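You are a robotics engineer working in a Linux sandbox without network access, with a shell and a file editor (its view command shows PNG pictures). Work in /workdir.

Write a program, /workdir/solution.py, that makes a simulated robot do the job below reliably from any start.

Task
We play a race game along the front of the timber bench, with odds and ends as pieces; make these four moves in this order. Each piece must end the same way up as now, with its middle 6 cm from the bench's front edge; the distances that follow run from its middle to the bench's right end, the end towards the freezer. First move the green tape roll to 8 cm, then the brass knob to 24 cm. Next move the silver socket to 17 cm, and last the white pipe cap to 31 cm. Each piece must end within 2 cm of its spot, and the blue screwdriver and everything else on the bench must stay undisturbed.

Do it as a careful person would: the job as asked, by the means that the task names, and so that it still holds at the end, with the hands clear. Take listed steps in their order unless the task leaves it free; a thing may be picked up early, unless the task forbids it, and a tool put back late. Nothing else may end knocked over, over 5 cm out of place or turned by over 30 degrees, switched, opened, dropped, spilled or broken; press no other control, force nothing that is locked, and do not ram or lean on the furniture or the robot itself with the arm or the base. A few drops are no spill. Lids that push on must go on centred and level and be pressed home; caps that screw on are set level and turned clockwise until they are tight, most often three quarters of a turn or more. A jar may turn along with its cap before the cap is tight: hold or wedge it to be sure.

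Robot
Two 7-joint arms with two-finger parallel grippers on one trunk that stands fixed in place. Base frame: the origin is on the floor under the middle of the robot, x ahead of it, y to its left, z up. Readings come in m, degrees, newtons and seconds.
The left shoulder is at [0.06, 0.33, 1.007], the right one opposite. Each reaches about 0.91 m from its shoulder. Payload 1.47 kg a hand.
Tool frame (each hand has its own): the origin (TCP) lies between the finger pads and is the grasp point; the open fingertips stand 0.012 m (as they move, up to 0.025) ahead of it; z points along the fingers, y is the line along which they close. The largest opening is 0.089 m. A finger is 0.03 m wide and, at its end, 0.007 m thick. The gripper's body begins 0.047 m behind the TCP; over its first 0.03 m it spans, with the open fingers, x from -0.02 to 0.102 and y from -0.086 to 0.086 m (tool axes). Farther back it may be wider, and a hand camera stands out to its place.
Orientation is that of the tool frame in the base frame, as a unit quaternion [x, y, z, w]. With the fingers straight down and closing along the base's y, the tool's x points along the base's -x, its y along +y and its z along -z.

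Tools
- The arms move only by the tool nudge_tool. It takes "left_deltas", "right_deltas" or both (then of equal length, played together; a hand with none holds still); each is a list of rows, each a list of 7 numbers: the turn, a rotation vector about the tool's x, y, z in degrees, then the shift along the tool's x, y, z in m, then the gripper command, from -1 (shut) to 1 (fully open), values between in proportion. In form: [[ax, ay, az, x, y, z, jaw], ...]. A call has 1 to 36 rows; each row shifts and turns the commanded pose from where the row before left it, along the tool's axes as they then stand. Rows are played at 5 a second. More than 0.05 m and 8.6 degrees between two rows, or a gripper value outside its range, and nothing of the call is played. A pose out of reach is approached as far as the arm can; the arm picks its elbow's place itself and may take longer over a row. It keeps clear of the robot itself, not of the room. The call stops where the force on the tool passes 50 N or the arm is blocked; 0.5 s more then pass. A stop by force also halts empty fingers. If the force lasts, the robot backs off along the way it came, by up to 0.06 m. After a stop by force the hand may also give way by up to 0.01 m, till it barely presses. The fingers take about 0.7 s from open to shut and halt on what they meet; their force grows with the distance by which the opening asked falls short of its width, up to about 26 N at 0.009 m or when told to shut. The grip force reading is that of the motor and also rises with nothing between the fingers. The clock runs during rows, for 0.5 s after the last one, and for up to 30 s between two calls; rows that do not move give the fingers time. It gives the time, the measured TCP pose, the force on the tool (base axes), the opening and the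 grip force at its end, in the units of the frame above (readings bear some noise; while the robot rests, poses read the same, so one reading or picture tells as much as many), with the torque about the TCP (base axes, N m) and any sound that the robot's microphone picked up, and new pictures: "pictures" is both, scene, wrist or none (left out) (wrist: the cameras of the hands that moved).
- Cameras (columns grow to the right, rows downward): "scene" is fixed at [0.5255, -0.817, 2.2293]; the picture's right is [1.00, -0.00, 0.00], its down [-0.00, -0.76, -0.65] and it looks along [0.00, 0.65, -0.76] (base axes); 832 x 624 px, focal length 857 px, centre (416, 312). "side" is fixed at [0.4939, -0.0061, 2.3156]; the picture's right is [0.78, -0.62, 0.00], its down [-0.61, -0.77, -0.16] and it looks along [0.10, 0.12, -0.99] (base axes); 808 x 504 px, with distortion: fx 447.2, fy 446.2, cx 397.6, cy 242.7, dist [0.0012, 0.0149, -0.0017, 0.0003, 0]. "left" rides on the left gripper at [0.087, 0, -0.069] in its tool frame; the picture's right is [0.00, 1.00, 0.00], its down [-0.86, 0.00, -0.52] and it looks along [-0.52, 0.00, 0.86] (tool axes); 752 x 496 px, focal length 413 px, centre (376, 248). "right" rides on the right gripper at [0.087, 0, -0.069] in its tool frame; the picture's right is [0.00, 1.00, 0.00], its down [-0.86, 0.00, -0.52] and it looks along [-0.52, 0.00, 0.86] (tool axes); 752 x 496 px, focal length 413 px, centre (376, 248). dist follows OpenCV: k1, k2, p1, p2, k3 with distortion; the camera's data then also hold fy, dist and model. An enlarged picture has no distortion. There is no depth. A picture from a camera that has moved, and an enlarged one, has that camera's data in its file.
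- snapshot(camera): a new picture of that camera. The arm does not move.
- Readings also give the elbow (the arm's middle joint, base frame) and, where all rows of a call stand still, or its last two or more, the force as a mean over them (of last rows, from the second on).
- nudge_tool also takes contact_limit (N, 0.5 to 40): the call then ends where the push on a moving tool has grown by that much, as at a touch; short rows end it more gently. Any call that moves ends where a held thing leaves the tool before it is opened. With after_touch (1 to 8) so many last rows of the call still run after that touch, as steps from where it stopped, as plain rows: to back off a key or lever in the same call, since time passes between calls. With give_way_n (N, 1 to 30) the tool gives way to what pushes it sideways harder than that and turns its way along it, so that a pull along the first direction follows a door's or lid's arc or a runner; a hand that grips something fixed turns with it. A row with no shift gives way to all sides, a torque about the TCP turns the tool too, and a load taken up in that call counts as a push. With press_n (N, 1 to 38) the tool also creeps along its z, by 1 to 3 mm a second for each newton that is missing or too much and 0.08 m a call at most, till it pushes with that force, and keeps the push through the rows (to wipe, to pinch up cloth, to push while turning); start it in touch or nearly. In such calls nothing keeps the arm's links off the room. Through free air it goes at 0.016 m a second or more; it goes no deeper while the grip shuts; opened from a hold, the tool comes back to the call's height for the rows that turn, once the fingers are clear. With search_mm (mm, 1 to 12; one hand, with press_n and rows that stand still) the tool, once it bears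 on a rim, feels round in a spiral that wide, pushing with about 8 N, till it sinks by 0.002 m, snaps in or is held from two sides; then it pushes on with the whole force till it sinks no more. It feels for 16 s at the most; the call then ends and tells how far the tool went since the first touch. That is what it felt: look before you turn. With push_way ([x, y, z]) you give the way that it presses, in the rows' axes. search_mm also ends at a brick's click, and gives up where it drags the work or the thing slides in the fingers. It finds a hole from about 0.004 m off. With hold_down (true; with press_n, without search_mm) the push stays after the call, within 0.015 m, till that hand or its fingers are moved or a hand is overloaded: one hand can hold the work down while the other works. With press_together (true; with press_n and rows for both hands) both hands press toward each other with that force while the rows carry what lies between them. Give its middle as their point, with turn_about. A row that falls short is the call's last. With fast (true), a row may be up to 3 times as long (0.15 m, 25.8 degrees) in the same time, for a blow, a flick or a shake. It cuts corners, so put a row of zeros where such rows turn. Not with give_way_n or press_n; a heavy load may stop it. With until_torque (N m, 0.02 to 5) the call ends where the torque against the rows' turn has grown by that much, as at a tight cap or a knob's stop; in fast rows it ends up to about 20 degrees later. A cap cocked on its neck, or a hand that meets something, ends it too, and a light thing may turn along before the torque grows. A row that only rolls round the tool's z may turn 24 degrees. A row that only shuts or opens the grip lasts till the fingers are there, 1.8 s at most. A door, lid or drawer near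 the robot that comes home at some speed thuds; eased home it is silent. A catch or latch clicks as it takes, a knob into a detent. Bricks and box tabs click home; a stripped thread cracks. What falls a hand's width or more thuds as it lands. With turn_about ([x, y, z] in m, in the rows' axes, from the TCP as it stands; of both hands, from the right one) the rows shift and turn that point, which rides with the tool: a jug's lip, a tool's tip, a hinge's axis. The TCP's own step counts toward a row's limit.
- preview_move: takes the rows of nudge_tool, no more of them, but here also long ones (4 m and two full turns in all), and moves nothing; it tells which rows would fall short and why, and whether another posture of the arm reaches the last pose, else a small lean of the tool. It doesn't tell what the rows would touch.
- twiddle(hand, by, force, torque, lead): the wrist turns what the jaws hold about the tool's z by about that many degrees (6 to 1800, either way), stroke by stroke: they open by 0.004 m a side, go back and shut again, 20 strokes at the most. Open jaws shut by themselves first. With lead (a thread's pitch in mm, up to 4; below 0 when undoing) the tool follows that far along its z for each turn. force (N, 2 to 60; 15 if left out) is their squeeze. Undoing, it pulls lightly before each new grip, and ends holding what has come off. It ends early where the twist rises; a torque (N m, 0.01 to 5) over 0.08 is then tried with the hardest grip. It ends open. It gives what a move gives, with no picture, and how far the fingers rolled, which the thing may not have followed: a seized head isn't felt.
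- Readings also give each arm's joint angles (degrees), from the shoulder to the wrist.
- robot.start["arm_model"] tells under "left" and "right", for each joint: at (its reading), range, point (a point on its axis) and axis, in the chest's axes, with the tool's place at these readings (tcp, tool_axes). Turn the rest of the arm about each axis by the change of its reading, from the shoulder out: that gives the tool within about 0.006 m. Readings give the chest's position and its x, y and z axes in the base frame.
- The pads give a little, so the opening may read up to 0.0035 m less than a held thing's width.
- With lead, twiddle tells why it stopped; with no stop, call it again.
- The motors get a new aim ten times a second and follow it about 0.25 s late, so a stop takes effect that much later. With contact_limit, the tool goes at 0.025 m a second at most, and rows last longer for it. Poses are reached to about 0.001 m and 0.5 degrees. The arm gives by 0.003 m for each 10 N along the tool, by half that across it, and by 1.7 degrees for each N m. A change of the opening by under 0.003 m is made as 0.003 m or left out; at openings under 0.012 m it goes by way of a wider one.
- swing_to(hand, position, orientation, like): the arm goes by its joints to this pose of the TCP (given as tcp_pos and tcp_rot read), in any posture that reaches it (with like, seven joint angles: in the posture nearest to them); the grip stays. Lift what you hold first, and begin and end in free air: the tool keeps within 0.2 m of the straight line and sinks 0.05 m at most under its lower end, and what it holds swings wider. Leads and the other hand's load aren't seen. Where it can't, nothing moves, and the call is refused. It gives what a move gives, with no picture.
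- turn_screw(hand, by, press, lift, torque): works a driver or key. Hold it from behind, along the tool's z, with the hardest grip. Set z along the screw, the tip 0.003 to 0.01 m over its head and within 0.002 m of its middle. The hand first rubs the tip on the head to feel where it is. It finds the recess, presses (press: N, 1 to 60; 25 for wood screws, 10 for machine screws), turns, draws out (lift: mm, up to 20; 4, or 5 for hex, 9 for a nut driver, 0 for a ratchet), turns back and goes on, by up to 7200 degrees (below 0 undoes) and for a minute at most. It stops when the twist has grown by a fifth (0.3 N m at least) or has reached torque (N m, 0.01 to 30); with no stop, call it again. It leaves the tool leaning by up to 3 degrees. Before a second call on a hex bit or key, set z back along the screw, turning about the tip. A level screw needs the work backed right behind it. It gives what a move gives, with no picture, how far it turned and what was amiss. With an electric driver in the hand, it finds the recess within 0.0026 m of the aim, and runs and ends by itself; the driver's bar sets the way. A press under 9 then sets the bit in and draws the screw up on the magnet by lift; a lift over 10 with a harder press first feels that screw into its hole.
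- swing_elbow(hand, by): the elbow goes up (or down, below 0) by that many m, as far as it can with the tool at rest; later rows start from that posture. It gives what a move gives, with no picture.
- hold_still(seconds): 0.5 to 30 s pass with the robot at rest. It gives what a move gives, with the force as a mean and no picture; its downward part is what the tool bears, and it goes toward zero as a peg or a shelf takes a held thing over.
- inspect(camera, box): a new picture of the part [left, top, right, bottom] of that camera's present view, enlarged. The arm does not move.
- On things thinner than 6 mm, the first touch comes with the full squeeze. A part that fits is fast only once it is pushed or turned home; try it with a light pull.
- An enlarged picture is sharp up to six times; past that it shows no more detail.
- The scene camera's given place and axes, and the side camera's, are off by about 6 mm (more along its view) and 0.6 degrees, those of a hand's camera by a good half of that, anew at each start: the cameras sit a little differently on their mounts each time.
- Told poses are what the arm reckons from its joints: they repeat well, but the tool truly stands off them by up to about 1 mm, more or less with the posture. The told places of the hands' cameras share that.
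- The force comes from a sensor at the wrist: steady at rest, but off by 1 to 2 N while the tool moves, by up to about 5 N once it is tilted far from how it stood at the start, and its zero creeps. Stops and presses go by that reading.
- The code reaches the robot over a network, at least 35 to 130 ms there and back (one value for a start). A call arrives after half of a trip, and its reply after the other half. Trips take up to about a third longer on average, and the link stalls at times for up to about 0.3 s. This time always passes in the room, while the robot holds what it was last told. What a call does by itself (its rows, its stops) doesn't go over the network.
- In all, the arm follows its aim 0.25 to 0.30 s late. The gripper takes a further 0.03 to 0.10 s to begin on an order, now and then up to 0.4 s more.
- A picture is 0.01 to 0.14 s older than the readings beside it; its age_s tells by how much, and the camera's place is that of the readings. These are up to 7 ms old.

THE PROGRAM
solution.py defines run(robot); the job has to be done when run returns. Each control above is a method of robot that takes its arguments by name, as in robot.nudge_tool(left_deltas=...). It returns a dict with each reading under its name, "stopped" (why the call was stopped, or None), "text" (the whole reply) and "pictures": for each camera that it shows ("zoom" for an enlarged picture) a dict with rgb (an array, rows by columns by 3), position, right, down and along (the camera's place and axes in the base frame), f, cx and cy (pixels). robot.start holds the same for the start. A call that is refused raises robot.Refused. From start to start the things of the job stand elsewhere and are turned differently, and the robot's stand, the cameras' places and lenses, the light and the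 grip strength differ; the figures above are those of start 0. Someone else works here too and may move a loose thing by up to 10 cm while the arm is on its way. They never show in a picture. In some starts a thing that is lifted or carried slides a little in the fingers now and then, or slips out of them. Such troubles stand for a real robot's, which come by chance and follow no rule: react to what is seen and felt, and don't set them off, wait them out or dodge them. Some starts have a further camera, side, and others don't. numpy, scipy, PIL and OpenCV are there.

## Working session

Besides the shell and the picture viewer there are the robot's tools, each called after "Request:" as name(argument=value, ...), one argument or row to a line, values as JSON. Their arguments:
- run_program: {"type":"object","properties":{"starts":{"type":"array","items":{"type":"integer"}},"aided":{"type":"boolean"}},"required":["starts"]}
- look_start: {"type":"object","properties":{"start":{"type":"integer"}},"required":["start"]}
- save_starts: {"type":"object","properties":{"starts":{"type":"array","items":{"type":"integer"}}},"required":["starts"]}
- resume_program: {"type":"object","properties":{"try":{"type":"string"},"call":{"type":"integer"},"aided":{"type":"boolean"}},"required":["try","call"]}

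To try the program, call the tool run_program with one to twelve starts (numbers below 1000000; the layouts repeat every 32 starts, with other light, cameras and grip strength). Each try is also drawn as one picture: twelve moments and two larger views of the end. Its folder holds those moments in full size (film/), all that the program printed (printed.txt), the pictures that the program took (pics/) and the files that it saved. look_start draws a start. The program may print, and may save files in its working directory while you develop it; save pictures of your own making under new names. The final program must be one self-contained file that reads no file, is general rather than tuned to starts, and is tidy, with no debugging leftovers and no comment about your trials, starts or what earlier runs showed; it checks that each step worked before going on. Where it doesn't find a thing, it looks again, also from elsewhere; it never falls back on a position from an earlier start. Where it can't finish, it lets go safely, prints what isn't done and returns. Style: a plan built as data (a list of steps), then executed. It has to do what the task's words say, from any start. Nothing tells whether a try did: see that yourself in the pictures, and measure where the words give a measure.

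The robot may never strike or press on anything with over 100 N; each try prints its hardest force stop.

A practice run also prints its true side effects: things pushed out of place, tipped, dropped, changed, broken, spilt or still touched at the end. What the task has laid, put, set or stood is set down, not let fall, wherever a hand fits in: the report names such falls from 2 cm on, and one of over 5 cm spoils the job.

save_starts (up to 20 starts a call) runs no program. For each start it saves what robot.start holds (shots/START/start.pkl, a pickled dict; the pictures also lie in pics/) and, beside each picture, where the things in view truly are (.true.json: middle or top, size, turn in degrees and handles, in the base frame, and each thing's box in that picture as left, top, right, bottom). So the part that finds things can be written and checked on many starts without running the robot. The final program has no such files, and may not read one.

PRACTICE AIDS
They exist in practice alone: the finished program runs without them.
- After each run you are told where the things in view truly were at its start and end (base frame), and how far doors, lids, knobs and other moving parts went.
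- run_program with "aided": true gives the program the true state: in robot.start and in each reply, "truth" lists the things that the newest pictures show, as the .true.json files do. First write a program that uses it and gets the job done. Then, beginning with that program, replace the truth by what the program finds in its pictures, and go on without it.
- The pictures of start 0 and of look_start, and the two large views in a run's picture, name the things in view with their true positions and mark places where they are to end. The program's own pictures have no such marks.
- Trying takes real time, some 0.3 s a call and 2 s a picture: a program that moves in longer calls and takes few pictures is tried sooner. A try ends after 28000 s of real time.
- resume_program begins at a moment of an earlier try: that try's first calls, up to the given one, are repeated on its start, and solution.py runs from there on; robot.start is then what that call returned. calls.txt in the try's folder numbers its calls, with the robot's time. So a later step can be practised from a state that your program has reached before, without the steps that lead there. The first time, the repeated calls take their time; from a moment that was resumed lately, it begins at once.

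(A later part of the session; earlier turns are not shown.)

Request:
run_program(
  starts=[1,2,3,4,5,7,31,19],
  aided=true,
)

```text
start 1: the program ran to its end; ended at 120 s after 76 calls; force stops 0; side effects: none; picture: runs/009_start1/film.png
truly, at the start (base frame, m): tape roll middle [0.62, -0.064, 1.08], turned 97.0 degrees; cabinet knob middle [0.595, 0.068, 1.083], turned 117.0 degrees; socket middle [0.667, 0.242, 1.085], turned -17.0 degrees; pipe cap middle [0.694, 0.055, 1.081], turned 156.0 degrees; screwdriver middle [0.604, 0.306, 1.085], turned 86.0 degrees
truly, at the end (base frame, m): tape roll middle [0.641, -0.26, 1.08], turned 87.0 degrees; cabinet knob middle [0.64, -0.1, 1.083], turned 106.0 degrees; socket middle [0.639, -0.17, 1.085], turned -52.0 degrees; pipe cap middle [0.64, -0.03, 1.081], turned 157.0 degrees; screwdriver middle [0.604, 0.306, 1.085], turned 86.0 degrees; screwdriver middle [0.61, 0.55, 1.085], turned -90.0 degrees
truly, parts that move: black chest second drawer slides from 0 (shut) to 213 (open) mm: 0 at the start, 0 to 0 on the way, 0 at the end; black chest third drawer slides from 0 (shut) to 213 (open) mm: 0 at the start, 0 to 0 on the way, 0 at the end; black chest bottom drawer slides from 0 (shut) to 213 (open) mm: 0 at the start, 0 to 0 on the way, 0 at the end; black chest fourth drawer slides from 0 (shut) to 213 (open) mm: 0 at the start, 0 to 0 on the way, 0 at the end; black chest top drawer slides from 0 (shut) to 213 (open) mm: 0 at the start, 0 to 0 on the way, 0 at the end
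 [0.059 0.171 0.027] tilt 0 yaw -52.0
87 l set e [-0.2  0.   0.9] [-0.2 -0.1]  gap 0.034 27.8 F [0.4, 0.7, 1.7] j [  40   31    3   69  -14   41 -160] elb [-0.37  0.54  0.16] 
   grip 0.048 0.0476 0.1 [0.4, 0.8, 0.1] None
90 l back e [ 0.2 -0.1 -0.5] [ 0. -0.]  gap 0.0476 0.0 F [0.5, 0.7, 0.0] j [  41   22    4   75  -15   44 -159] elb [-0.4   0.56  0.19] 
      TRUTH back socket [0.059 0.171 0.027] -> [0.059 0.17  0.015] tilt 0 yaw -52.0
socket off by [-0.001  0.   ]
93 l near [ 0.03  0.4   0.1  20.   -5.  ] c1.0 e [0.6 0.4 0.3] [-0.  -0.4]  gap 0.0888 0.1 F [0.2, 0.0, 0.1] j [  30   15   -1   71   -8   76 -155] elb [-0.41  0.61  0.21] 
pipe cap at [0.114 0.395] cost 0.1 left [ 0.11   0.395  0.032 30.     0.   ] [ 0.056  0.31   0.032 30.     0.   ]
96 l hover e [-0.  -0.3 -0.6] [0.1 0.2]  gap 0.0464 0.1 F [0.1, 0.3, 0.2] j [  30   18   -2   75  -16   61 -147] elb [-0.4  0.6  0.2] 
99 l down e [-0.6 -0.3  0.1] [0.3 0.3]  gap 0.0464 0.1 F [0.2, 0.3, 0.1] j [  29   22   -2   77  -16   55 -146] elb [-0.38  0.6   0.19] 
   grip 0.02 0.0296 23.8 [0.2, 0.3, 0.2] None
   carry: lift max 0.015 room 0.016 over 0.0 u 0.06 0.10999999999999999
102 l lift e [0.8 0.  0.5] [-0.5  0.3]  gap 0.0296 24.4 F [0.1, 0.2, -0.2] j [  29   23   -2   73  -15   59 -148] elb [-0.38  0.59  0.19] 
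      TRUTH held pipe cap [0.114 0.395 0.011] -> [0.115 0.395 0.026] tilt 1 yaw 157.0
104 l carry e [-0.8  0.1 -0.1] [ 0.3 -0.3]  gap 0.0296 24.3 F [0.2, 0.2, 0.2] j [  40   22   -3   74  -19   61 -138] elb [-0.4   0.57  0.19] 
      TRUTH carried pipe cap [0.115 0.395 0.026] -> [0.06  0.31  0.026] tilt 0 yaw 156.0
107 l set e [-0.1  0.3  0.4] [0.1 0.4]  gap 0.0296 23.8 F [-0.5, 0.0, 3.1] j [  40   22   -3   76  -19   59 -136] elb [-0.4   0.57  0.19] 
   grip 0.046 0.046 0.0 [0.1, 0.3, 0.0] None
110 l back e [-0.5  0.   0.4] [-0.1  0. ]  gap 0.046 0.1 F [0.2, 0.4, 0.1] j [  41   19   -2   73  -20   66 -136] elb [-0.41  0.58  0.2 ] 
      TRUTH back pipe cap [0.06  0.31  0.026] -> [0.06  0.31  0.011] tilt 0 yaw 157.0
pipe cap off by [-0.  0.]
115 l park e [ 2.2  0.3 -1.7] [ 0.1 -0.1]  gap 0.046 0.1 F [-0.1, 0.1, 0.0] j [  30  -41  -12  104  -18  111 -127] elb [-0.65  0.76  0.19] 
118 r final [ 0.    0.2   0.15 15.    5.  ] c0.8 e [-0.   1.1 -0.8] [ 0.1 -0. ]  gap 0.0888 0.1 F [0.3, 0.1, 0.5] j [  42   12  -25   66    2   88 -167] elb [-0.43  0.06  0.21] 
120 r park e [-1.  -0.6  1.4] [ 0.1 -0. ]  gap 0.0888 0.0 F [0.0, 0.1, -0.1] j [  36  -42  -14  103  -20  113 -124] elb [-0.64 -0.09  0.19]

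start 2: the program ran to its end; ended at 116 s after 76 calls; force stops 0; side effects: none; picture: runs/009_start2/film.png
truly, at the start (base frame, m): tape roll middle [0.693, -0.095, 1.08], turned -95.0 degrees; cabinet knob middle [0.725, -0.206, 1.083], turned 105.0 degrees; socket middle [0.65, 0.096, 1.085], turned 30.0 degrees; pipe cap middle [0.738, 0.244, 1.081], turned -180.0 degrees; screwdriver middle [0.665, 0.244, 1.085], turned 81.0 degrees
truly, at the end (base frame, m): tape roll middle [0.69, -0.31, 1.08], turned -105.0 degrees; cabinet knob middle [0.69, -0.151, 1.083], turned 109.0 degrees; socket middle [0.69, -0.221, 1.085], turned 9.0 degrees; pipe cap middle [0.69, -0.08, 1.081], turned 153.0 degrees; screwdriver middle [0.665, 0.244, 1.085], turned 81.0 degrees; screwdriver middle [0.66, 0.5, 1.085], turned -90.0 degrees
truly, parts that move: black chest second drawer slides from 0 (shut) to 213 (open) mm: 0 at the start, 0 to 0 on the way, 0 at the end; black chest third drawer slides from 0 (shut) to 213 (open) mm: 0 at the start, 0 to 0 on the way, 0 at the end; black chest bottom drawer slides from 0 (shut) to 213 (open) mm: 0 at the start, 0 to 0 on the way, 0 at the end; black chest fourth drawer slides from 0 (shut) to 213 (open) mm: 0 at the start, 0 to 0 on the way, 0 at the end; black chest top drawer slides from 0 (shut) to 213 (open) mm: 0 at the start, 0 to 0 on the way, 0 at the end
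 0.22] 
   grip 0.048 0.0479 0.0 [0.2, -0.2, 0.0] None
78 r back e [-0.1  1.1 -0.3] [-0.1  0.6]  gap 0.0479 0.0 F [0.4, -0.2, -0.2] j [  41    3  -25   96  -21   52 -140] elb [-0.51  0.09  0.23] 
      TRUTH back socket [0.059 0.169 0.03 ] -> [0.06  0.169 0.015] tilt 0 yaw 9.0
socket off by [-0.    -0.001]
82 r park e [-0.9  1.5 -0.9] [ 0.  -0.1]  gap 0.0479 0.0 F [0.4, -0.1, -0.4] j [  38  -43  -15  103  -21  113 -122] elb [-0.69 -0.05  0.19] 
85 l near [ 0.02  0.63  0.1  15.    5.  ] c0.6 e [-1.   0.5 -1.1] [-0.3 -0. ]  gap 0.0888 0.0 F [0.0, 0.0, 0.0] j [  28   18  -25   67    5   82 -170] elb [-0.44  0.68  0.2 ] 
pipe cap at [0.108 0.634] cost 1.0 left [ 0.103  0.634  0.032 35.     5.   ] [  0.055   0.312   0.032  35.    -22.   ]
88 l hover e [ 0.3  0.2 -0.3] [-0.1  0.3]  gap 0.0465 0.1 F [-0.1, 0.4, -0.1] j [  32   10  -24   91   -6   46 -162] elb [-0.48  0.69  0.22] 
92 l down e [ 0.4 -0.5  0.4] [0.2 0. ]  gap 0.0465 0.0 F [-0.1, 0.4, -0.2] j [  32   17  -27   90   -1   41 -166] elb [-0.45  0.67  0.2 ] 
   grip 0.02 0.0316 27.6 [-0.1, 0.3, -0.3] None
   carry: lift max 0.015 room 0.0146 over 0.0 u 0.06 0.10999999999999999
94 l lift e [-0.5  0.2 -0.7] [0.2 0. ]  gap 0.0316 27.9 F [0.1, 0.3, -0.3] j [  32   16  -26   88   -1   43 -166] elb [-0.45  0.67  0.2 ] 
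      TRUTH held pipe cap [0.108 0.634 0.011] -> [0.107 0.635 0.025] tilt 0 yaw -180.0
101 l carry e [-0.9  0.3  1.4] [-0.2 -0.1]  gap 0.0316 28.0 F [-0.1, 0.3, -0.1] j [  43   32  -12   64    0   51 -168] elb [-0.42  0.59  0.16] 
      TRUTH carried pipe cap [0.107 0.635 0.025] -> [0.059 0.311 0.027] tilt 1 yaw 153.0
103 l set e [ 0.  -0.2  0.8] [-0.  -0.1]  gap 0.0316 27.2 F [0.3, 0.3, 1.5] j [  43   31  -12   67   -1   48 -167] elb [-0.42  0.59  0.16] 
   grip 0.046 0.0456 0.0 [-0.2, 0.4, -0.1] None
105 l back e [-0.5 -0.3  0.1] [0. 0.]  gap 0.0456 0.0 F [0.0, 0.4, 0.0] j [  44   24  -12   70   -3   52 -166] elb [-0.44  0.61  0.18] 
      TRUTH back pipe cap [0.059 0.311 0.027] -> [0.06  0.31  0.011] tilt 0 yaw 153.0
pipe cap off by [-0.  0.]
109 l park e [ 0.   1.3 -2.2] [0.  0.1]  gap 0.0456 0.0 F [-0.2, 0.4, 0.0] j [  38  -43  -15  104  -21  112 -122] elb [-0.69  0.83  0.19] 
112 r final [ 0.01  0.2   0.15 20.    0.  ] c1.9 e [ 0.3 -1.4  2.1] [ 0.1 -0.1]  gap 0.0888 0.1 F [0.4, -0.3, 0.2] j [  40   16  -33   63    6   83 -170] elb [-0.46  0.12  0.21] 
116 r park e [ 1.4  0.8 -0.6] [-0.1 -0. ]  gap 0.0888 0.0 F [0.3, 0.0, -0.1] j [  39  -43  -15  103  -21  113 -122] elb [-0.69 -0.05  0.19]

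start 3: the program ran to its end; ended at 114 s after 76 calls; force stops 0; side effects: none; picture: runs/009_start3/film.png
truly, at the start (base frame, m): tape roll middle [0.615, -0.112, 1.08], turned -99.0 degrees; cabinet knob middle [0.57, 0.067, 1.083], turned -88.0 degrees; socket middle [0.637, 0.08, 1.085], turned 166.0 degrees; pipe cap middle [0.63, 0.138, 1.081], turned 59.0 degrees; screwdriver middle [0.58, 0.214, 1.085], turned -90.0 degrees; black chest second drawer middle [0.746, 0.01, 1.22], slid to 0.0 (shut 0.0, open 0.213); black chest third drawer middle [0.748, 0.01, 1.305], slid to 0.0 (shut 0.0, open 0.213)
truly, at the end (base frame, m): tape roll middle [0.591, -0.359, 1.08], turned -114.0 degrees; cabinet knob middle [0.591, -0.199, 1.083], turned -109.0 degrees; socket middle [0.59, -0.269, 1.085], turned 129.0 degrees; pipe cap middle [0.589, -0.129, 1.081], turned 45.0 degrees; screwdriver middle [0.58, 0.214, 1.085], turned -90.0 degrees; screwdriver middle [0.56, 0.45, 1.085], turned -90.0 degrees; hardware pack middle [0.67, 0.45, 1.125], turned -76.0 degrees
truly, parts that move: black chest second drawer slides from 0 (shut) to 213 (open) mm: 0 at the start, 0 to 0 on the way, 0 at the end; black chest third drawer slides from 0 (shut) to 213 (open) mm: 0 at the start, 0 to 0 on the way, 0 at the end; black chest bottom drawer slides from 0 (shut) to 213 (open) mm: 0 at the start, 0 to 0 on the way, 0 at the end; black chest fourth drawer slides from 0 (shut) to 213 (open) mm: 0 at the start, 0 to 0 on the way, 0 at the end; black chest top drawer slides from 0 (shut) to 213 (open) mm: 0 at the start, 0 to 0 on the way, 0 at the end
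-0.1, -0.3, 0.2] j [  37    5  -14   80   -3   86 -158] elb [-0.4   0.74  0.22] 
      TRUTH near screwdriver [0.259 0.18  0.227] -> [0.05  0.654 0.015] tilt 1 yaw -90.0
pipe cap at [0.1   0.578] cost 0.2 left [ 0.096  0.578  0.032 30.     0.   ] [  0.056   0.311   0.032  30.    -15.   ]
90 l hover e [-0.   0.6 -0.8] [-0.3  0.1]  gap 0.0463 0.0 F [-0.2, -0.4, -0.3] j [  37   -2  -13  101  -14   55 -151] elb [-0.43  0.76  0.23] 
94 l down e [1.  0.  0.7] [0.3 0.1]  gap 0.0463 0.0 F [-0.5, -0.5, 0.1] j [  36    2  -14  103  -14   47 -151] elb [-0.41  0.74  0.23] 
   grip 0.02 0.0307 26.7 [-0.5, -0.5, 0.1] None
   carry: lift max 0.015 room 0.0141 over 0.0 u 0.06 0.09999999999999999
96 l lift e [-0.1 -0.4 -0.3] [0.  0.1]  gap 0.0307 26.5 F [-0.2, -0.3, -0.3] j [  35    2  -14  101  -13   50 -152] elb [-0.41  0.74  0.23] 
      TRUTH held pipe cap [0.1   0.578 0.011] -> [0.099 0.578 0.025] tilt 1 yaw 60.0
102 l carry e [-0.9  0.4 -1.3] [ 0.  -0.2]  gap 0.0307 27.1 F [-0.2, -0.7, -0.5] j [  46   25   -1   70  -16   60 -145] elb [-0.35  0.65  0.18] 
      TRUTH carried pipe cap [0.099 0.578 0.025] -> [0.058 0.311 0.024] tilt 0 yaw 45.0
      TRUTH carried screwdriver [0.05  0.654 0.015] -> [0.259 0.18  0.227] tilt 1 yaw 0.0
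103 l set e [-0.   0.   1.2] [ 0.1 -0.1]  gap 0.0307 26.6 F [-0.4, -0.4, 1.3] j [  48   25   -4   72  -15   57 -145] elb [-0.35  0.64  0.18] 
   grip 0.046 0.0461 0.0 [-0.4, -0.9, -0.2] None
106 l back e [ 0.4  0.2 -0.4] [ 0. -0.]  gap 0.0461 0.2 F [-0.4, -0.7, -0.2] j [  49   21   -3   71  -16   63 -145] elb [-0.37  0.65  0.19] 
      TRUTH back pipe cap [0.058 0.311 0.024] -> [0.059 0.311 0.011] tilt 0 yaw 45.0
      TRUTH back screwdriver [0.259 0.18  0.227] -> [0.05  0.654 0.015] tilt 1 yaw -90.0
      TRUTH back screwdriver [0.05  0.654 0.015] -> [0.259 0.18  0.227] tilt 1 yaw 0.0
pipe cap off by [-0.001  0.001]
110 l park e [-1.1 -0.7  0.7] [-0.5  0.1]  gap 0.0461 0.1 F [0.0, -0.2, 0.2] j [  36  -42  -14  103  -20  113 -124] elb [-0.59  0.87  0.19] 
112 r final [-0.    0.2   0.15 10.   -5.  ] c0.0 e [ 1.  -0.3 -0.9] [-0.1 -0.4]  gap 0.0888 0.0 F [0.7, 0.2, 0.5] j [  59   -2  -46   79   -5   93 -162] elb [-0.42  0.11  0.23] 
      TRUTH final screwdriver [0.259 0.18  0.227] -> [0.05  0.654 0.015] tilt 1 yaw -90.0
      TRUTH final screwdriver [0.05  0.654 0.015] -> [0.259 0.18  0.227] tilt 1 yaw 0.0
114 r park e [-0.3 -1.1  0.1] [-0.   0.2]  gap 0.0888 0.0 F [0.3, 0.3, 0.0] j [  47  -44  -18  102  -24  115 -118] elb [-0.57 -0.02  0.18]

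start 4: the program ran to its end; ended at 157 s after 108 calls; force stops 0; side effects: none; picture: runs/009_start4/film.png
truly, at the start (base frame, m): tape roll middle [0.672, -0.05, 1.08], turned -177.0 degrees; cabinet knob middle [0.682, 0.035, 1.083], turned -180.0 degrees; socket middle [0.733, 0.181, 1.085], turned 61.0 degrees; pipe cap middle [0.736, 0.27, 1.081], turned 167.0 degrees; screwdriver middle [0.68, 0.246, 1.085], turned -90.0 degrees
truly, at the end (base frame, m): tape roll middle [0.689, -0.31, 1.08], turned 157.0 degrees; cabinet knob middle [0.69, -0.15, 1.083], turned -176.0 degrees; socket middle [0.689, -0.219, 1.085], turned 23.0 degrees; pipe cap middle [0.691, -0.08, 1.081], turned 136.0 degrees; screwdriver middle [0.68, 0.246, 1.085], turned -90.0 degrees; screwdriver middle [0.66, 0.5, 1.085], turned -90.0 degrees
truly, parts that move: black chest second drawer slides from 0 (shut) to 213 (open) mm: 0 at the start, 0 to 0 on the way, 0 at the end; black chest third drawer slides from 0 (shut) to 213 (open) mm: 0 at the start, 0 to 0 on the way, 0 at the end; black chest bottom drawer slides from 0 (shut) to 213 (open) mm: 0 at the start, 0 to 0 on the way, -0 at the end; black chest fourth drawer slides from 0 (shut) to 213 (open) mm: 0 at the start, 0 to 0 on the way, 0 at the end; black chest top drawer slides from 0 (shut) to 213 (open) mm: 0 at the start, 0 to 0 on the way, 0 at the end
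n the row's line, as far along as the tool got gap 0.0339 27.6 F [1.2, 0.2, 0.7] j [  45   44   -5   52  -12   34 -160] elb [-0.4   0.55  0.11] 
   grip 0.048 0.0477 0.0 [1.0, 0.0, 0.2] None
122 l back e [ 0.3 -0.2  0.2] [0.1 0.2]  gap 0.0477 0.1 F [1.1, -0.1, 0.6] j [  47   30   -5   68  -14   34 -158] elb [-0.44  0.58  0.17] 
      TRUTH back socket [0.059 0.17  0.018] -> [0.059 0.171 0.015] tilt 0 yaw 23.0
socket off by [-0.001  0.001]
127 l near [ 0.02  0.66  0.1  15.   10.  ] c0.5 e [-1.3  0.  -0.1] [0.  0.3]  gap 0.0888 0.0 F [0.2, 0.1, -0.1] j [  23   16  -20   69    2   82 -165] elb [-0.45  0.69  0.2 ] 
pipe cap at [0.106 0.66 ] cost 1.1 left [ 0.101  0.66   0.032 35.     5.   ] [  0.055   0.312   0.032  35.    -22.   ]
129 l hover e [ 0.  -0.  -0.7] [-0.3 -0.2]  gap 0.0459 0.0 F [0.9, -0.3, 0.4] j [  25    8  -19   92   -5   46 -166] elb [-0.48  0.7   0.22] 
132 l down e [ 0.2 -0.3  1.1] [ 0.2 -0.1]  gap 0.0465 0.0 F [0.9, -0.4, 0.2] j [  23   14  -18   92   -3   40 -167] elb [-0.45  0.69  0.21] 
   grip 0.02 0.0297 23.9 [1.1, -0.1, 0.5] None
   carry: lift max 0.015 room 0.0153 over 0.0 u 0.06 0.10999999999999999
135 l lift e [-0.1 -0.1 -0.7] [0.1 0.1]  gap 0.0297 24.1 F [0.7, -0.5, -0.1] j [  23   14  -18   90   -3   42 -167] elb [-0.45  0.69  0.21] 
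      TRUTH held pipe cap [0.106 0.66  0.011] -> [0.107 0.66  0.025] tilt 0 yaw 163.0
142 l carry e [-0.8 -0.2  1.1] [ 0.2 -0.1]  gap 0.0297 23.8 F [0.7, 0.1, 0.0] j [  39   31   -6   64   -5   51 -165] elb [-0.41  0.6   0.16] 
      TRUTH carried pipe cap [0.107 0.66  0.025] -> [0.06  0.31  0.026] tilt 0 yaw 136.0
144 l set e [ 0.  -0.1  1.7] [ 0.  -0.1]  gap 0.0297 24.3 F [0.4, -0.4, 2.3] j [  39   31   -6   67   -5   48 -165] elb [-0.41  0.6   0.16] 
   grip 0.046 0.0459 0.1 [0.7, 0.0, -0.1] None
147 l back e [-0.4  0.4  0.4] [ 0.  -0.1]  gap 0.0459 0.1 F [0.9, 0.0, 0.4] j [  40   24   -6   69   -6   52 -165] elb [-0.44  0.62  0.18] 
      TRUTH back pipe cap [0.06  0.31  0.026] -> [0.061 0.31  0.011] tilt 0 yaw 136.0
pipe cap off by [0.001 0.   ]
152 l park e [ 0.9 -1.7  0.3] [0.1 0. ]  gap 0.0459 0.1 F [0.3, 0.0, -0.2] j [  32  -41  -13  103  -18  112 -126] elb [-0.7   0.81  0.19] 
154 r final [ 0.01  0.2   0.15 20.    0.  ] c1.9 e [ 0.1 -0.2  1.1] [ 0.  -0.2]  gap 0.0888 0.1 F [-0.6, -0.1, 0.6] j [  32   15  -22   63    2   83 -168] elb [-0.46  0.11  0.21] 
157 r park e [-0.2 -0.3 -1. ] [0.3 0.4]  gap 0.0888 0.1 F [0.4, 0.5, 0.3] j [  29  -41  -12  104  -18  111 -128] elb [-0.7  -0.02  0.19]

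start 5: the program ran to its end; ended at 118 s after 76 calls; force stops 0; side effects: none; picture: runs/009_start5/film.png
truly, at the start (base frame, m): tape roll middle [0.676, -0.129, 1.08], turned -90.0 degrees; cabinet knob middle [0.608, -0.021, 1.083], turned 167.0 degrees; socket middle [0.668, -0.017, 1.085], turned 95.0 degrees; pipe cap middle [0.701, 0.218, 1.081], turned 160.0 degrees; screwdriver middle [0.63, 0.212, 1.085], turned -90.0 degrees
truly, at the end (base frame, m): tape roll middle [0.64, -0.362, 1.08], turned -105.0 degrees; cabinet knob middle [0.64, -0.201, 1.083], turned 161.0 degrees; socket middle [0.64, -0.271, 1.085], turned 69.0 degrees; pipe cap middle [0.647, -0.13, 1.081], turned 135.0 degrees; screwdriver middle [0.63, 0.212, 1.085], turned -90.0 degrees; screwdriver middle [0.61, 0.45, 1.085], turned -90.0 degrees; hardware pack middle [0.72, 0.45, 1.125], turned -76.0 degrees
truly, parts that move: black chest second drawer slides from 0 (shut) to 213 (open) mm: 0 at the start, 0 to 0 on the way, 0 at the end; black chest third drawer slides from 0 (shut) to 213 (open) mm: 0 at the start, 0 to 0 on the way, 0 at the end; black chest bottom drawer slides from 0 (shut) to 213 (open) mm: -0 at the start, -0 to -0 on the way, -0 at the end; black chest fourth drawer slides from 0 (shut) to 213 (open) mm: 0 at the start, 0 to 0 on the way, 0 at the end; black chest top drawer slides from 0 (shut) to 213 (open) mm: 0 at the start, 0 to 0 on the way, 0 at the end
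169 0.03 ] -> [0.06  0.169 0.015] tilt 0 yaw 69.0
socket off by [-0.    -0.001]
84 r park e [ 0.5  2.3 -1.4] [ 0.1 -0.3]  gap 0.0477 0.1 F [-0.5, 0.3, 0.1] j [  38  -42  -15  103  -21  113 -122] elb [-0.64  0.    0.19] 
87 l near [ 0.02  0.66  0.1  10.    5.  ] c0.0 e [-0.  -0.2  0.6] [0.1 0. ]  gap 0.0887 0.1 F [-0.1, 0.5, 0.1] j [  32   11  -22   74    2   86 -165] elb [-0.42  0.73  0.22] 
pipe cap at [0.121 0.658] cost 0.8 left [ 0.116  0.658  0.032 35.     0.   ] [  0.055   0.312   0.032  35.    -22.   ]
89 l hover e [-0.5  0.5 -0.8] [-0.2 -0. ]  gap 0.0465 0.1 F [-0.3, 0.3, 0.2] j [  33    2  -21   99   -9   45 -163] elb [-0.46  0.75  0.23] 
92 l down e [-3.9  0.   5.9] [ 0.2 -0.1] stopped in row 11 (left hand): the force on the tool changed by as much as was asked; the commanded pose now lies on the row's line, as far along as the tool got gap 0.0465 0.1 F [-1.0, 0.6, -0.2] j [  32    8  -21   99   -6   39 -165] elb [-0.44  0.74  0.22] 
   grip 0.02 0.0295 24.2 [-2.8, -0.6, 0.6] None
   carry: lift max 0.015 room 0.0117 over 0.0 u 0.06 0.11999999999999998
95 l lift e [-4.2 -1.2 -7.6] [-1.3 -0.1]  gap 0.0295 23.8 F [-16.0, -0.2, -5.8] j [  31    9  -21   97   -5   42 -166] elb [-0.43  0.74  0.22] 
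102 l carry e [5.9 2.9 5.6] [1.  0.1]  gap 0.0295 23.7 F [0.0, 0.3, 0.1] j [  46   30   -8   66   -9   51 -158] elb [-0.38  0.64  0.17] 
      TRUTH carried pipe cap [0.121 0.658 0.012] -> [0.072 0.312 0.026] tilt 1 yaw 135.0
104 l set e [0.7 0.3 7. ] [0.6 0. ] stopped in row 8 (left hand): the force on the tool changed by as much as was asked; the commanded pose now lies on the row's line, as far along as the tool got gap 0.0295 23.7 F [0.1, 0.4, 0.4] j [  46   28   -7   70  -10   48 -157] elb [-0.39  0.64  0.17] 
   grip 0.046 0.0459 0.1 [0.1, 0.2, -0.1] None
107 l back e [-1.  -0.1  0.2] [0.2 0. ]  gap 0.0459 0.1 F [0.1, 0.5, 0.1] j [  47   23   -7   71  -11   54 -156] elb [-0.41  0.66  0.19] 
      TRUTH back pipe cap [0.072 0.312 0.026] -> [0.067 0.31  0.011] tilt 0 yaw 135.0
pipe cap off by [0.007 0.   ]
112 l park e [ 0.9 -0.3 -0.4] [-0.3  0.1]  gap 0.0459 0.0 F [0.0, 0.5, -0.2] j [  36  -42  -14  103  -20  112 -124] elb [-0.64  0.87  0.19] 
115 r final [ 0.    0.2   0.15 15.   -5.  ] c0.3 e [-0.9 -1.2 -0.3] [-0.1  0.1]  gap 0.0887 0.0 F [0.4, -0.2, 0.2] j [  46    6  -37   74    0   87 -166] elb [-0.45  0.14  0.23] 
118 r park e [0.9 1.1 0. ] [-0.  0.]  gap 0.0887 0.0 F [0.1, -0.3, 0.0] j [  39  -42  -15  103  -21  113 -122] elb [-0.64 -0.    0.19]

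start 7: the program ran to its end; ended at 94 s after 72 calls; force stops 0; side effects: none; picture: runs/009_start7/film.png
truly, at the start (base frame, m): tape roll middle [0.542, 0.42, 1.08], turned 146.0 degrees; cabinet knob middle [0.353, 0.487, 1.083], turned -133.0 degrees; socket middle [0.35, 0.585, 1.085], turned 111.0 degrees; pipe cap middle [0.433, 0.542, 1.081], turned -149.0 degrees; screwdriver middle [0.225, 0.666, 1.085], turned -45.0 degrees
truly, at the end (base frame, m): tape roll middle [0.636, 0.269, 1.08], turned 149.0 degrees; cabinet knob middle [0.523, 0.383, 1.083], turned -133.0 degrees; socket middle [0.573, 0.333, 1.085], turned 101.0 degrees; pipe cap middle [0.473, 0.431, 1.081], turned -150.0 degrees; screwdriver middle [0.225, 0.666, 1.085], turned -45.0 degrees; black chest second drawer middle [0.485, 0.641, 1.22], slid to 0.0 (shut 0.0, open 0.213); black chest third drawer middle [0.486, 0.642, 1.305], slid to 0.0 (shut 0.0, open 0.213); black chest bottom drawer middle [0.484, 0.64, 1.126], slid to 0.0 (shut 0.0, open 0.213); black chest fourth drawer middle [0.489, 0.645, 1.377], slid to 0.0 (shut 0.0, open 0.213); black chest top drawer middle [0.489, 0.645, 1.436], slid to 0.0 (shut 0.0, open 0.213)
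truly, parts that move: black chest second drawer slides from 0 (shut) to 213 (open) mm: 0 at the start, 0 to 0 on the way, 0 at the end; black chest third drawer slides from 0 (shut) to 213 (open) mm: 0 at the start, 0 to 0 on the way, 0 at the end; black chest bottom drawer slides from 0 (shut) to 213 (open) mm: 0 at the start, 0 to 0 on the way, 0 at the end; black chest fourth drawer slides from 0 (shut) to 213 (open) mm: 0 at the start, 0 to 0 on the way, 0 at the end; black chest top drawer slides from 0 (shut) to 213 (open) mm: 0 at the start, 0 to 0 on the way, 0 at the end
 -0.2] j [  45   -8  -34  106  -27   68 -117] elb [-0.28  0.53  0.23] 
      TRUTH carried socket [0.081 0.506 0.03 ] -> [0.059 0.17  0.031] tilt 0 yaw 101.0
71 l set e [0.5 0.3 0.5] [0.1 0.2]  gap 0.0346 27.2 F [-0.4, 0.1, 2.1] j [  45   -8  -34  108  -27   66 -116] elb [-0.28  0.53  0.23] 
   grip 0.048 0.0479 0.1 [-0.2, -0.1, 0.3] None
73 l back e [0.1 0.3 0.8] [-0. -0.]  gap 0.0479 0.1 F [-0.3, -0.1, 0.1] j [  46  -10  -31  102  -28   74 -116] elb [-0.28  0.54  0.23] 
      TRUTH back socket [0.059 0.17  0.031] -> [0.061 0.17  0.015] tilt 0 yaw 101.0
socket off by [0.0006 0.0003]
76 l near [ 0.02  0.42  0.1  10.    0.  ] c0.0 e [ 1.  -0.4 -0.8] [ 0.2 -0.3]  gap 0.0885 0.1 F [0.0, -0.1, 0.1] j [  39  -43  -34  112  -31   97 -131] elb [-0.29  0.7   0.18] 
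pipe cap at [0.109 0.417] cost 0.0 left [ 0.107  0.417  0.032 25.     0.   ] [ 0.057  0.31   0.032 25.     0.   ]
79 l hover e [-0.3 -0.2 -0.9] [-0.4  0.3]  gap 0.0464 0.0 F [-0.3, 0.0, 0.3] j [  37  -45  -37  122  -45   81 -129] elb [-0.3   0.71  0.17] 
81 l down e [ 0.7 -0.3  0.3] [ 0.  -0.2]  gap 0.0464 0.0 F [-0.3, -0.1, 0.2] j [  38  -45  -43  126  -48   74 -128] elb [-0.29  0.71  0.17] 
   grip 0.02 0.0308 27.9 [-0.2, -0.1, 0.3] None
   carry: lift max 0.015 room 0.0101 over 0.0 u 0.06 0.10999999999999999
84 l lift e [-0.3  0.2  0.2] [-0.  -0.2]  gap 0.0308 27.8 F [-0.1, 0.0, 0.2] j [  38  -44  -42  124  -47   75 -129] elb [-0.29  0.71  0.17] 
      TRUTH held pipe cap [0.109 0.417 0.011] -> [0.108 0.417 0.026] tilt 0 yaw -150.0
86 l carry e [-0.  -0.5  0.1] [0.1 0.3]  gap 0.0308 28.2 F [-0.1, -0.2, 0.2] j [  43  -34  -35  123  -41   74 -117] elb [-0.28  0.66  0.2 ] 
      TRUTH carried pipe cap [0.108 0.417 0.026] -> [0.059 0.31  0.026] tilt 0 yaw -149.0
88 l set e [0.3 0.1 0.9] [ 0.1 -0.2]  gap 0.0308 28.1 F [0.3, -0.8, 2.5] j [  44  -35  -36  125  -42   72 -116] elb [-0.28  0.67  0.2 ] 
   grip 0.046 0.0456 0.1 [-0.1, -0.3, 0.3] None
90 l back e [ 0.2  0.5 -0.6] [0. 0.]  gap 0.046 0.0 F [-0.2, -0.2, 0.4] j [  44  -36  -31  120  -40   80 -117] elb [-0.28  0.67  0.2 ] 
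      TRUTH back pipe cap [0.059 0.31  0.026] -> [0.059 0.31  0.011] tilt 0 yaw -150.0
pipe cap off by [-0.0008  0.0003]
92 l final [ 0.    0.2   0.15 10.    0.  ] c0.0 e [ 0.2 -0.2  0.8] [0.  0.1]  gap 0.0889 0.0 F [-0.2, -0.2, 0.2] j [  50   -6  -39   81  -12   97 -126] elb [-0.27  0.52  0.23] 
94 l park e [ 0.4  0.4 -0.2] [0.1 0. ]  gap 0.0889 0.1 F [0.1, 0.2, 0.1] j [  47  -44  -18  102  -24  115 -118] elb [-0.28  0.7   0.18]

start 31: the program ran to its end; ended at 387 s after 269 calls; force stops 0; side effects: tape roll tipped; tape roll on the floor; tape roll was dropped, not set down; picture: runs/009_start31/film.png
truly, at the start (base frame, m): tape roll middle [0.401, -0.59, 1.08], turned -164.0 degrees; cabinet knob middle [0.484, -0.47, 1.083], turned -112.0 degrees; socket middle [0.546, -0.39, 1.085], turned 179.0 degrees; pipe cap middle [0.793, -0.254, 1.081], turned 167.0 degrees; screwdriver middle [0.664, -0.297, 1.085], turned -135.0 degrees
truly, at the end (base frame, m): tape roll middle [0.153, -0.895, 0.01], turned 123.0 degrees; cabinet knob middle [0.347, -0.629, 1.083], turned -127.0 degrees; socket middle [0.296, -0.678, 1.085], turned 158.0 degrees; pipe cap middle [0.793, -0.254, 1.081], turned 167.0 degrees; screwdriver middle [0.664, -0.297, 1.085], turned -135.0 degrees; black chest second drawer middle [0.676, -0.52, 1.22], slid to 0.0 (shut 0.0, open 0.213); black chest third drawer middle [0.677, -0.521, 1.305], slid to 0.0 (shut 0.0, open 0.213); black chest bottom drawer middle [0.676, -0.52, 1.126], slid to 0.0 (shut 0.0, open 0.213); black chest fourth drawer middle [0.68, -0.524, 1.377], slid to 0.0 (shut 0.0, open 0.213)
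truly, parts that move: black chest second drawer slides from 0 (shut) to 213 (open) mm: 0 at the start, 0 to 0 on the way, 0 at the end; black chest third drawer slides from 0 (shut) to 213 (open) mm: 0 at the start, 0 to 0 on the way, 0 at the end; black chest bottom drawer slides from 0 (shut) to 213 (open) mm: 0 at the start, 0 to 0 on the way, 0 at the end; black chest fourth drawer slides from 0 (shut) to 213 (open) mm: 0 at the start, 0 to 0 on the way, 0 at the end; black chest top drawer slides from 0 (shut) to 213 (open) mm: 0 at the start, 0 to 0 on the way, 0 at the end
of reach, approached as far as the arm can': 'row 1 (row 1: joint 1, 7 at its end (1 is at the shoulder); short by 0.004 m and 1.0 degrees)'}
      TRUTH down tape roll [ 0.111 -0.085 -1.06 ] -> [ 0.111 -0.085 -1.06 ] tilt 180 yaw 123.0
   grip 0.02 0.0204 0.0 [-0.4, -0.1, -0.5] None
   carry: lift max 0.042 room -0.0303 over 9.0 u 0.02 0.11999999999999998
369 l lift e [-293.8  -84.9   66.1] [10.5 38.2]  gap 0.0204 0.0 F [-0.5, 0.1, -0.5] j [ 175  -59  -69   64  -69   94 -176] elb [-0.63  0.87  0.1 ] {'left hand out of reach, approached as far as the arm can': 'row 1 (row 1: joint 1, 7 at its end (1 is at the shoulder); short by 0.007 m and 1.0 degrees)'}
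      TRUTH held tape roll [ 0.111 -0.085 -1.06 ] -> [ 0.111 -0.085 -1.06 ] tilt 180 yaw 123.0
371 l carry e [-240.5  424.7   64.9] [11.2 38.2]  gap 0.0204 0.1 F [-0.1, 0.0, -0.2] j [ 175  -59  -69   65  -70   93 -176] elb [-0.63  0.87  0.1 ] {'left hand out of reach, approached as far as the arm can': 'row 1 (row 1: joint 1, 7 at its end (1 is at the shoulder); short by 0.012 m and 0.0 degrees)'}
      TRUTH carried tape roll [ 0.111 -0.085 -1.06 ] -> [ 0.111 -0.085 -1.06 ] tilt 180 yaw 123.0
377 l set e [-233.6  408.1   74. ] [11.7 37.8]  gap 0.0204 0.0 F [-0.4, -0.1, -0.3] j [ 175  -57  -74   66  -66   89 -175] elb [-0.63  0.86  0.11] {'left hand out of reach, approached as far as the arm can': 'row 2 (row 2: joint 1, 7 at its end (1 is at the shoulder); short by 0.004 m and 1.0 degrees)'}
   grip 0.046 0.0465 0.1 [-0.4, -0.2, -0.2] None
379 l back e [  2.7  -2.4 -11.8] [0.5 0.3]  gap 0.0465 0.0 F [-0.1, -0.6, -0.3] j [ 175  -56  -69   64  -67   94 -175] elb [-0.63  0.86  0.12] {'left hand out of reach, approached as far as the arm can': 'row 4 (row 4: joint 1, 7 at its end (1 is at the shoulder); short by 0.013 m and 0.0 degrees)'}
      TRUTH back tape roll [ 0.111 -0.085 -1.06 ] -> [ 0.111 -0.085 -1.06 ] tilt 180 yaw 123.0
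pipe cap off by [0.0503 0.5111]
383 l park e [-0.1  0.4  0.1] [-0.1  0.1]  gap 0.0465 0.1 F [-0.3, -0.4, -0.1] j [ 97 -58 -22  98 -42 137 -86] elb [-0.95  0.9   0.13] 
385 r final [ -0.01   0.2    0.15  10.   -22.  ] c0.3 e [-0.5 -0.1  0.9] [0.2 0.1]  gap 0.0885 0.1 F [-0.2, 0.2, 0.3] j [-145  -54   38   98   42  114  151] elb [-0.28  0.45  0.14] 
      TRUTH final tape roll [ 0.111 -0.085 -1.06 ] -> [ 0.111 -0.085 -1.06 ] tilt 180 yaw 123.0
387 r park e [ 0.7  0.4 -0.7] [ 0.1 -0.2]  gap 0.0885 0.1 F [-0.2, 0.3, 0.0] j [-118  -67   19   98   42  136  144] elb [-0.41  0.5   0.09]

start 19: the program ran to its end; ended at 109 s after 78 calls; force stops 0; side effects: none; picture: runs/009_start19/film.png
truly, at the start (base frame, m): tape roll middle [0.57, -0.174, 1.08], turned -56.0 degrees; cabinet knob middle [0.566, 0.006, 1.083], turned -144.0 degrees; socket middle [0.635, 0.019, 1.085], turned 28.0 degrees; pipe cap middle [0.628, 0.076, 1.081], turned -15.0 degrees; screwdriver middle [0.585, 0.247, 1.085], turned -127.0 degrees; black chest third drawer middle [0.748, 0.01, 1.305], slid to 0.0 (shut 0.0, open 0.213); black chest second drawer middle [0.746, 0.01, 1.22], slid to 0.0 (shut 0.0, open 0.213)
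truly, at the end (base frame, m): tape roll middle [0.591, -0.36, 1.08], turned -73.0 degrees; cabinet knob middle [0.59, -0.2, 1.083], turned -143.0 degrees; socket middle [0.583, -0.269, 1.085], turned 33.0 degrees; pipe cap middle [0.591, -0.13, 1.081], turned -24.0 degrees; screwdriver middle [0.585, 0.247, 1.085], turned -127.0 degrees; screwdriver middle [0.56, 0.45, 1.085], turned -90.0 degrees; hardware pack middle [0.67, 0.45, 1.125], turned -76.0 degrees; shop rag middle [0.594, 0.65, 1.071], its own corners [[0.541, 0.749, 1.071], [0.549, 0.55, 1.071], [0.554, 0.548, 1.073], [0.542, 0.746, 1.074]], 52% lying open
truly, parts that move: black chest third drawer slides from 0 (shut) to 213 (open) mm: 0 at the start, 0 to 0 on the way, 0 at the end; black chest second drawer slides from 0 (shut) to 213 (open) mm: 0 at the start, 0 to 0 on the way, 0 at the end; black chest bottom drawer slides from 0 (shut) to 213 (open) mm: 0 at the start, 0 to 0 on the way, 0 at the end; black chest fourth drawer slides from 0 (shut) to 213 (open) mm: 0 at the start, 0 to 0 on the way, 0 at the end; black chest top drawer slides from 0 (shut) to 213 (open) mm: 0 at the start, 0 to 0 on the way, 0 at the end
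] 
      TRUTH carried socket [0.105 0.458 0.029] -> [0.052 0.172 0.015] tilt 0 yaw 33.0
81 r set e [-0.9 -0.  16.4] [-0.2 -0.3] stopped in row 3 (right hand): the force on the tool changed by as much as was asked; the commanded pose now lies on the row's line, as far along as the tool got gap 0.0332 24.7 F [0.2, -0.1, 0.2] j [  76  -27  -54  117  -48   55 -130] elb [-0.45 -0.    0.21] 
   grip 0.048 0.0476 0.1 [0.6, 0.2, -0.5] None
84 r back e [-0.5 -0.4 -0.1] [ 0.1 -0. ]  gap 0.0472 0.0 F [0.3, 0.2, -0.7] j [  73  -31  -45  115  -47   64 -130] elb [-0.47 -0.01  0.21] 
socket off by [-0.007  0.001]
88 r near [ 0.01  0.52  0.1  20.   30.  ] c2.2 e [-1.1  0.5 -1.6] [-0.1  0.1]  gap 0.0888 0.0 F [0.2, -0.1, -0.1] j [  65   21  -34   66   10   76 -175] elb [-0.38  0.23  0.19] 
pipe cap at [0.098 0.516] cost 0.2 right [ 0.094  0.515  0.032 30.    10.   ] [ 0.056  0.31   0.032 30.     0.   ]
90 r hover e [-0.1 -0.1 -0.7] [0.  0.1]  gap 0.046 0.0 F [0.2, 0.1, -0.3] j [  68   23  -37   72    1   61 -154] elb [-0.38  0.24  0.19] 
93 r down e [ 0.2 -0.7 -0.3] [0.  0.1]  gap 0.046 0.1 F [0.3, 0.0, -0.2] j [  65   28  -35   74    3   56 -155] elb [-0.37  0.25  0.18] 
   grip 0.02 0.03 22.9 [0.3, 0.0, 0.1] None
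   carry: lift max 0.015 room 0.0172 over 0.0 u 0.06 0.09999999999999999
96 r lift e [-0.5  0.5 -0.5] [-0.1  0.2]  gap 0.03 22.7 F [0.5, 0.0, -0.5] j [  64   28  -35   71    3   58 -155] elb [-0.37  0.25  0.18] 
      TRUTH held pipe cap [0.098 0.516 0.011] -> [0.098 0.516 0.025] tilt 0 yaw -14.0
100 r carry e [-1.4  0.1 -0.7] [ 0.  -0.5]  gap 0.03 22.2 F [0.4, 0.1, -0.5] j [  70   -6  -43  108  -22   51 -143] elb [-0.43  0.11  0.23] 
      TRUTH carried pipe cap [0.098 0.516 0.025] -> [0.059 0.31  0.026] tilt 0 yaw -25.0
102 r set e [0.8 0.1 0.5] [0.  0.1]  gap 0.03 22.8 F [0.3, -0.1, -0.2] j [  70   -6  -43  110  -21   48 -144] elb [-0.43  0.11  0.23] 
   grip 0.046 0.046 0.0 [0.3, 0.0, -0.3] None
104 r back e [-0.1 -0.1  0.1] [0.1 0.1]  gap 0.046 0.0 F [0.4, 0.0, -0.4] j [  74  -12  -42  107  -27   58 -140] elb [-0.44  0.08  0.23] 
      TRUTH back pipe cap [0.059 0.31  0.026] -> [0.061 0.31  0.011] tilt 0 yaw -24.0
pipe cap off by [0.001 0.   ]
106 r final [-0.    0.2   0.15 10.   -5.  ] c0.0 e [0.3 0.7 0.5] [ 0.  -0.2]  gap 0.0888 0.1 F [0.3, 0.2, -0.3] j [  68   -2  -54   79   -6   93 -161] elb [-0.42  0.11  0.23] 
109 r park e [ 1.3 -1.3  0.3] [-0.2  0.3]  gap 0.0888 0.0 F [-0.1, 0.2, -0.1] j [  53  -45  -20  102  -26  117 -115] elb [-0.56 -0.04  0.18]
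```

```bash
cd /workdir; cut -c1-260 runs/009_start31/printed.txt | head -42
```

```text
bench -45.0 0.63 -0.44000000000000006
3 l park e [-0.7  0.6  0.3] [-0.1  0.1]  gap 0.0888 0.1 F [-0.1, -0.5, -0.2] j [  32  -42  -13  103  -19  112 -126] elb [-0.98  0.69  0.19] 
6 r first [ -0.07   0.12   0.16  10.   -40.  ] c1.0 e [-0.1  0.1 -0.1] [-0.   0.2]  gap 0.0888 0.1 F [-0.2, 0.1, 0.0] j [-115  -38   24  104   17  101  175] elb [-0.38  0.39  0.2 ] 
8 r survey [ -0.02   0.1    0.15  10.   -40.  ] c1.0 e [-0.4 -0.2  0.4] [-0.  -0.3]  gap 0.0888 0.0 F [-0.4, 0.3, 0.0] j [-126  -33   35   99   20   98  176] elb [-0.34  0.38  0.21] 
10 r survey [ 0.    0.38  0.15 10.    0.  ] c0.0 e [-0.5  0.3 -0.3] [0.1 0. ]  gap 0.0888 0.1 F [-0.5, -0.1, -0.3] j [-117  -50   44   95   41  110  162] elb [-0.38  0.45  0.16] 
13 r survey [-0.    0.66  0.15 15.   22.  ] c0.7 e [ 0.8 -0.6  0.4] [-0.1 -0. ]  gap 0.0888 0.0 F [-0.1, 0.0, -0.1] j [-125  -54   60   64   66  114  176] elb [-0.35  0.48  0.13] 
16 r near [ 0.02  0.31  0.1  10.   -5.  ] c0.0 e [-0.5  0.1 -0.3] [ 0.  -0.1]  gap 0.0888 0.0 F [0.0, 0.1, 0.2] j [-128  -57   44  106   45  107  151] elb [-0.34  0.48  0.13] 
tape roll at [0.071 0.306] cost 0.5 right [ 0.072  0.306  0.023 25.    -5.   ] [  0.061   0.079   0.023  25.    -40.   ]
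18 r hover e [0.3 0.3 0.1] [-0. -0.]  gap 0.0888 0.0 F [-0.3, 0.0, 0.0] j [-124  -68   43  121   58   92  148] elb [-0.37  0.51  0.08] 
21 r down e [ 0.8 -0.2 -0.4] [-0. -0.]  gap 0.0888 0.0 F [-0.2, 0.0, 0.5] j [-125  -70   49  126   62   86  147] elb [-0.36  0.52  0.07] 
   grip 0.068 0.0795 23.2 [-0.3, 0.2, 0.7] None
   carry: lift max 0.015 room 0.0166 over 0.0 u 0.06 0.06999999999999999
24 r lift e [ 0.2  0.2 -0. ] [-0. -0.]  gap 0.0795 22.8 F [0.0, 0.2, -0.3] j [-125  -68   48  124   61   87  148] elb [-0.36  0.51  0.08] 
      TRUTH held tape roll [0.071 0.306 0.01 ] -> [0.071 0.306 0.025] tilt 0 yaw -164.0
28 r carry e [0.6 0.1 0.5] [ 0.4 -0. ]  gap 0.0795 23.2 F [-0.4, 0.4, 0.0] j [-151  -62   52  121   55   79  158] elb [-0.25  0.47  0.1 ] 
      TRUTH carried tape roll [0.071 0.306 0.025] -> [0.059 0.08  0.025] tilt 0 yaw 161.0
30 r set e [-0.6 -0.4  0.1] [-0.1  0.3]  gap 0.0795 22.6 F [-0.2, 0.1, 0.8] j [-151  -62   53  124   56   78  157] elb [-0.25  0.47  0.1 ] 
   grip 0.089 0.0888 0.0 [-0.1, 0.2, 0.5] None
33 r back e [-0.1 -0.1 -0.2] [0. 0.]  gap 0.0888 0.0 F [-0.2, 0.4, 0.2] j [-150  -62   47  119   52   84  158] elb [-0.26  0.47  0.11] 
      TRUTH back tape roll [0.059 0.08  0.025] -> [ 0.111 -0.085 -1.06 ] tilt 180 yaw 123.0
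tape roll off by [ 0.051  -0.1647]
36 r near [ -0.03  -0.08   0.1   10.   -60.  ] c2.3 e [-0.8 -0.5  1.3] [ 0.1 -0.2]  gap 0.0888 0.0 F [-0.4, 0.3, 0.6] j [-175  -28   62   94   26   89  173] elb [-0.24  0.31  0.21] 
      TRUTH near tape roll [ 0.111 -0.085 -1.06 ] -> [ 0.111 -0.085 -1.06 ] tilt 180 yaw 123.0
tape roll at [ 0.111 -0.085] cost 1.1 right [  0.112  -0.086   0.023  25.    -50.   ] [  0.061   0.079   0.023  25.    -40.   ]
38 r hover e [ 1.3  1.5 -0.6] [-0.4 -0. ]  gap 0.0888 0.1 F [-0.5, 0.2, 0.2] j [-174  -34   74   99   36   67  172] elb [-0.22  0.34  0.19] 
      TRUTH hover tape roll [ 0.111 -0.085 -1.06 ] -> [ 0.111 -0.085 -1.06 ] tilt 180 yaw 123.0
41 r down e [-0.8  0.1  0.3] [0.3 0.4]  gap 0.0888 0.0 F [-0.3, 0.2, 0.4] j [-176  -27   82  104   29   55  175] elb [-0.23  0.31  0.2 ] 
      TRUTH down tape roll [ 0.111 -0.085 -1.06 ] -> [ 0.111 -0.085 -1.06 ] tilt 180 yaw 123.0
   grip 0.068 0.0681 0.0 [-0.4, 0.3, 0.3] None
   carry: lift max 0.015 room 0.005 over 0.0 u 0.06 0.10999999999999999
44 r lift e [-0.8  1.7 -7.5] [ 0.3 -0. ]  gap 0.0681 0.0 F [0.3, -0.1, -0.1] j [-175  -27   82  103   29   57  176] elb [-0.23  0.31  0.2 ] {'right hand out of reach, approached as far as the arm can': 'row 2 (row 2: joint 1, 7 at its end (1 is at the shoulder
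      TRUTH held tape roll [ 0.111 -0.085 -1.06 ] -> [ 0.111 -0.085 -1.06 ] tilt 180 yaw 123.0
47 r carry e [-1.5 -0.6 -0.8] [0.4 0. ]  gap 0.0681 0.1 F [-0.3, -0.1, 0.4] j [-135  -47   50  124   39   65  168] elb [-0.31  0.44  0.16] 
      TRUTH carried tape roll [ 0.111 -0.085 -1.06 ] -> [ 0.111 -0.085 -1.06 ] tilt 180 yaw 123.0
49 r set e [ 0.1 -0.6  1.3] [-0.2  0. ]  gap 0.0681 0.1 F [-0.5, 0.2, 1.2] j [-135  -46   51  125   39   64  168] elb [-0.31  0.44  0.16] 
   grip 0.089 0.0888 0.0 [-0.1, 0.0, 0.6] None
51 r back e [0.7 0.6 0.7] [ 0.2 -0. ]  gap 0.0888 0.1 F [-0.2, 0.0, 0.2] j [-134  -48   46  121   37   72  169] elb [-0.32  0.44  0.16] 
      TRUTH back tape roll [ 0.111 -0.085 -1.06 ] -> [ 0.111 -0.085 -1.06 ] tilt 180 yaw 123.0
tape roll off by [ 0.051  -0.1647]
54 r near [ -0.03  -0.08   0.1   10.   -60.  ] c2.3 e [ 0.2 -1.1 -1.5] [-0.3  0.2]  gap 0.0888 0.1 F [-0.1, 0.0, 0.2] j [-172  -25   62   94   24   88  175] elb [-0.25  0.3   0.21] 
      TRUTH near tape roll [ 0.111 -0.085 -1.06 ] -> [ 0.111 -0.085 -1.06 ] tilt 180 yaw 123.0
tape roll at [ 0.111 -0.085] cost 1.1 right [  0.112  -0.086   0.023  25.    -50.   ] [  0.061   0.079   0.023  25.    -40.   ]
```

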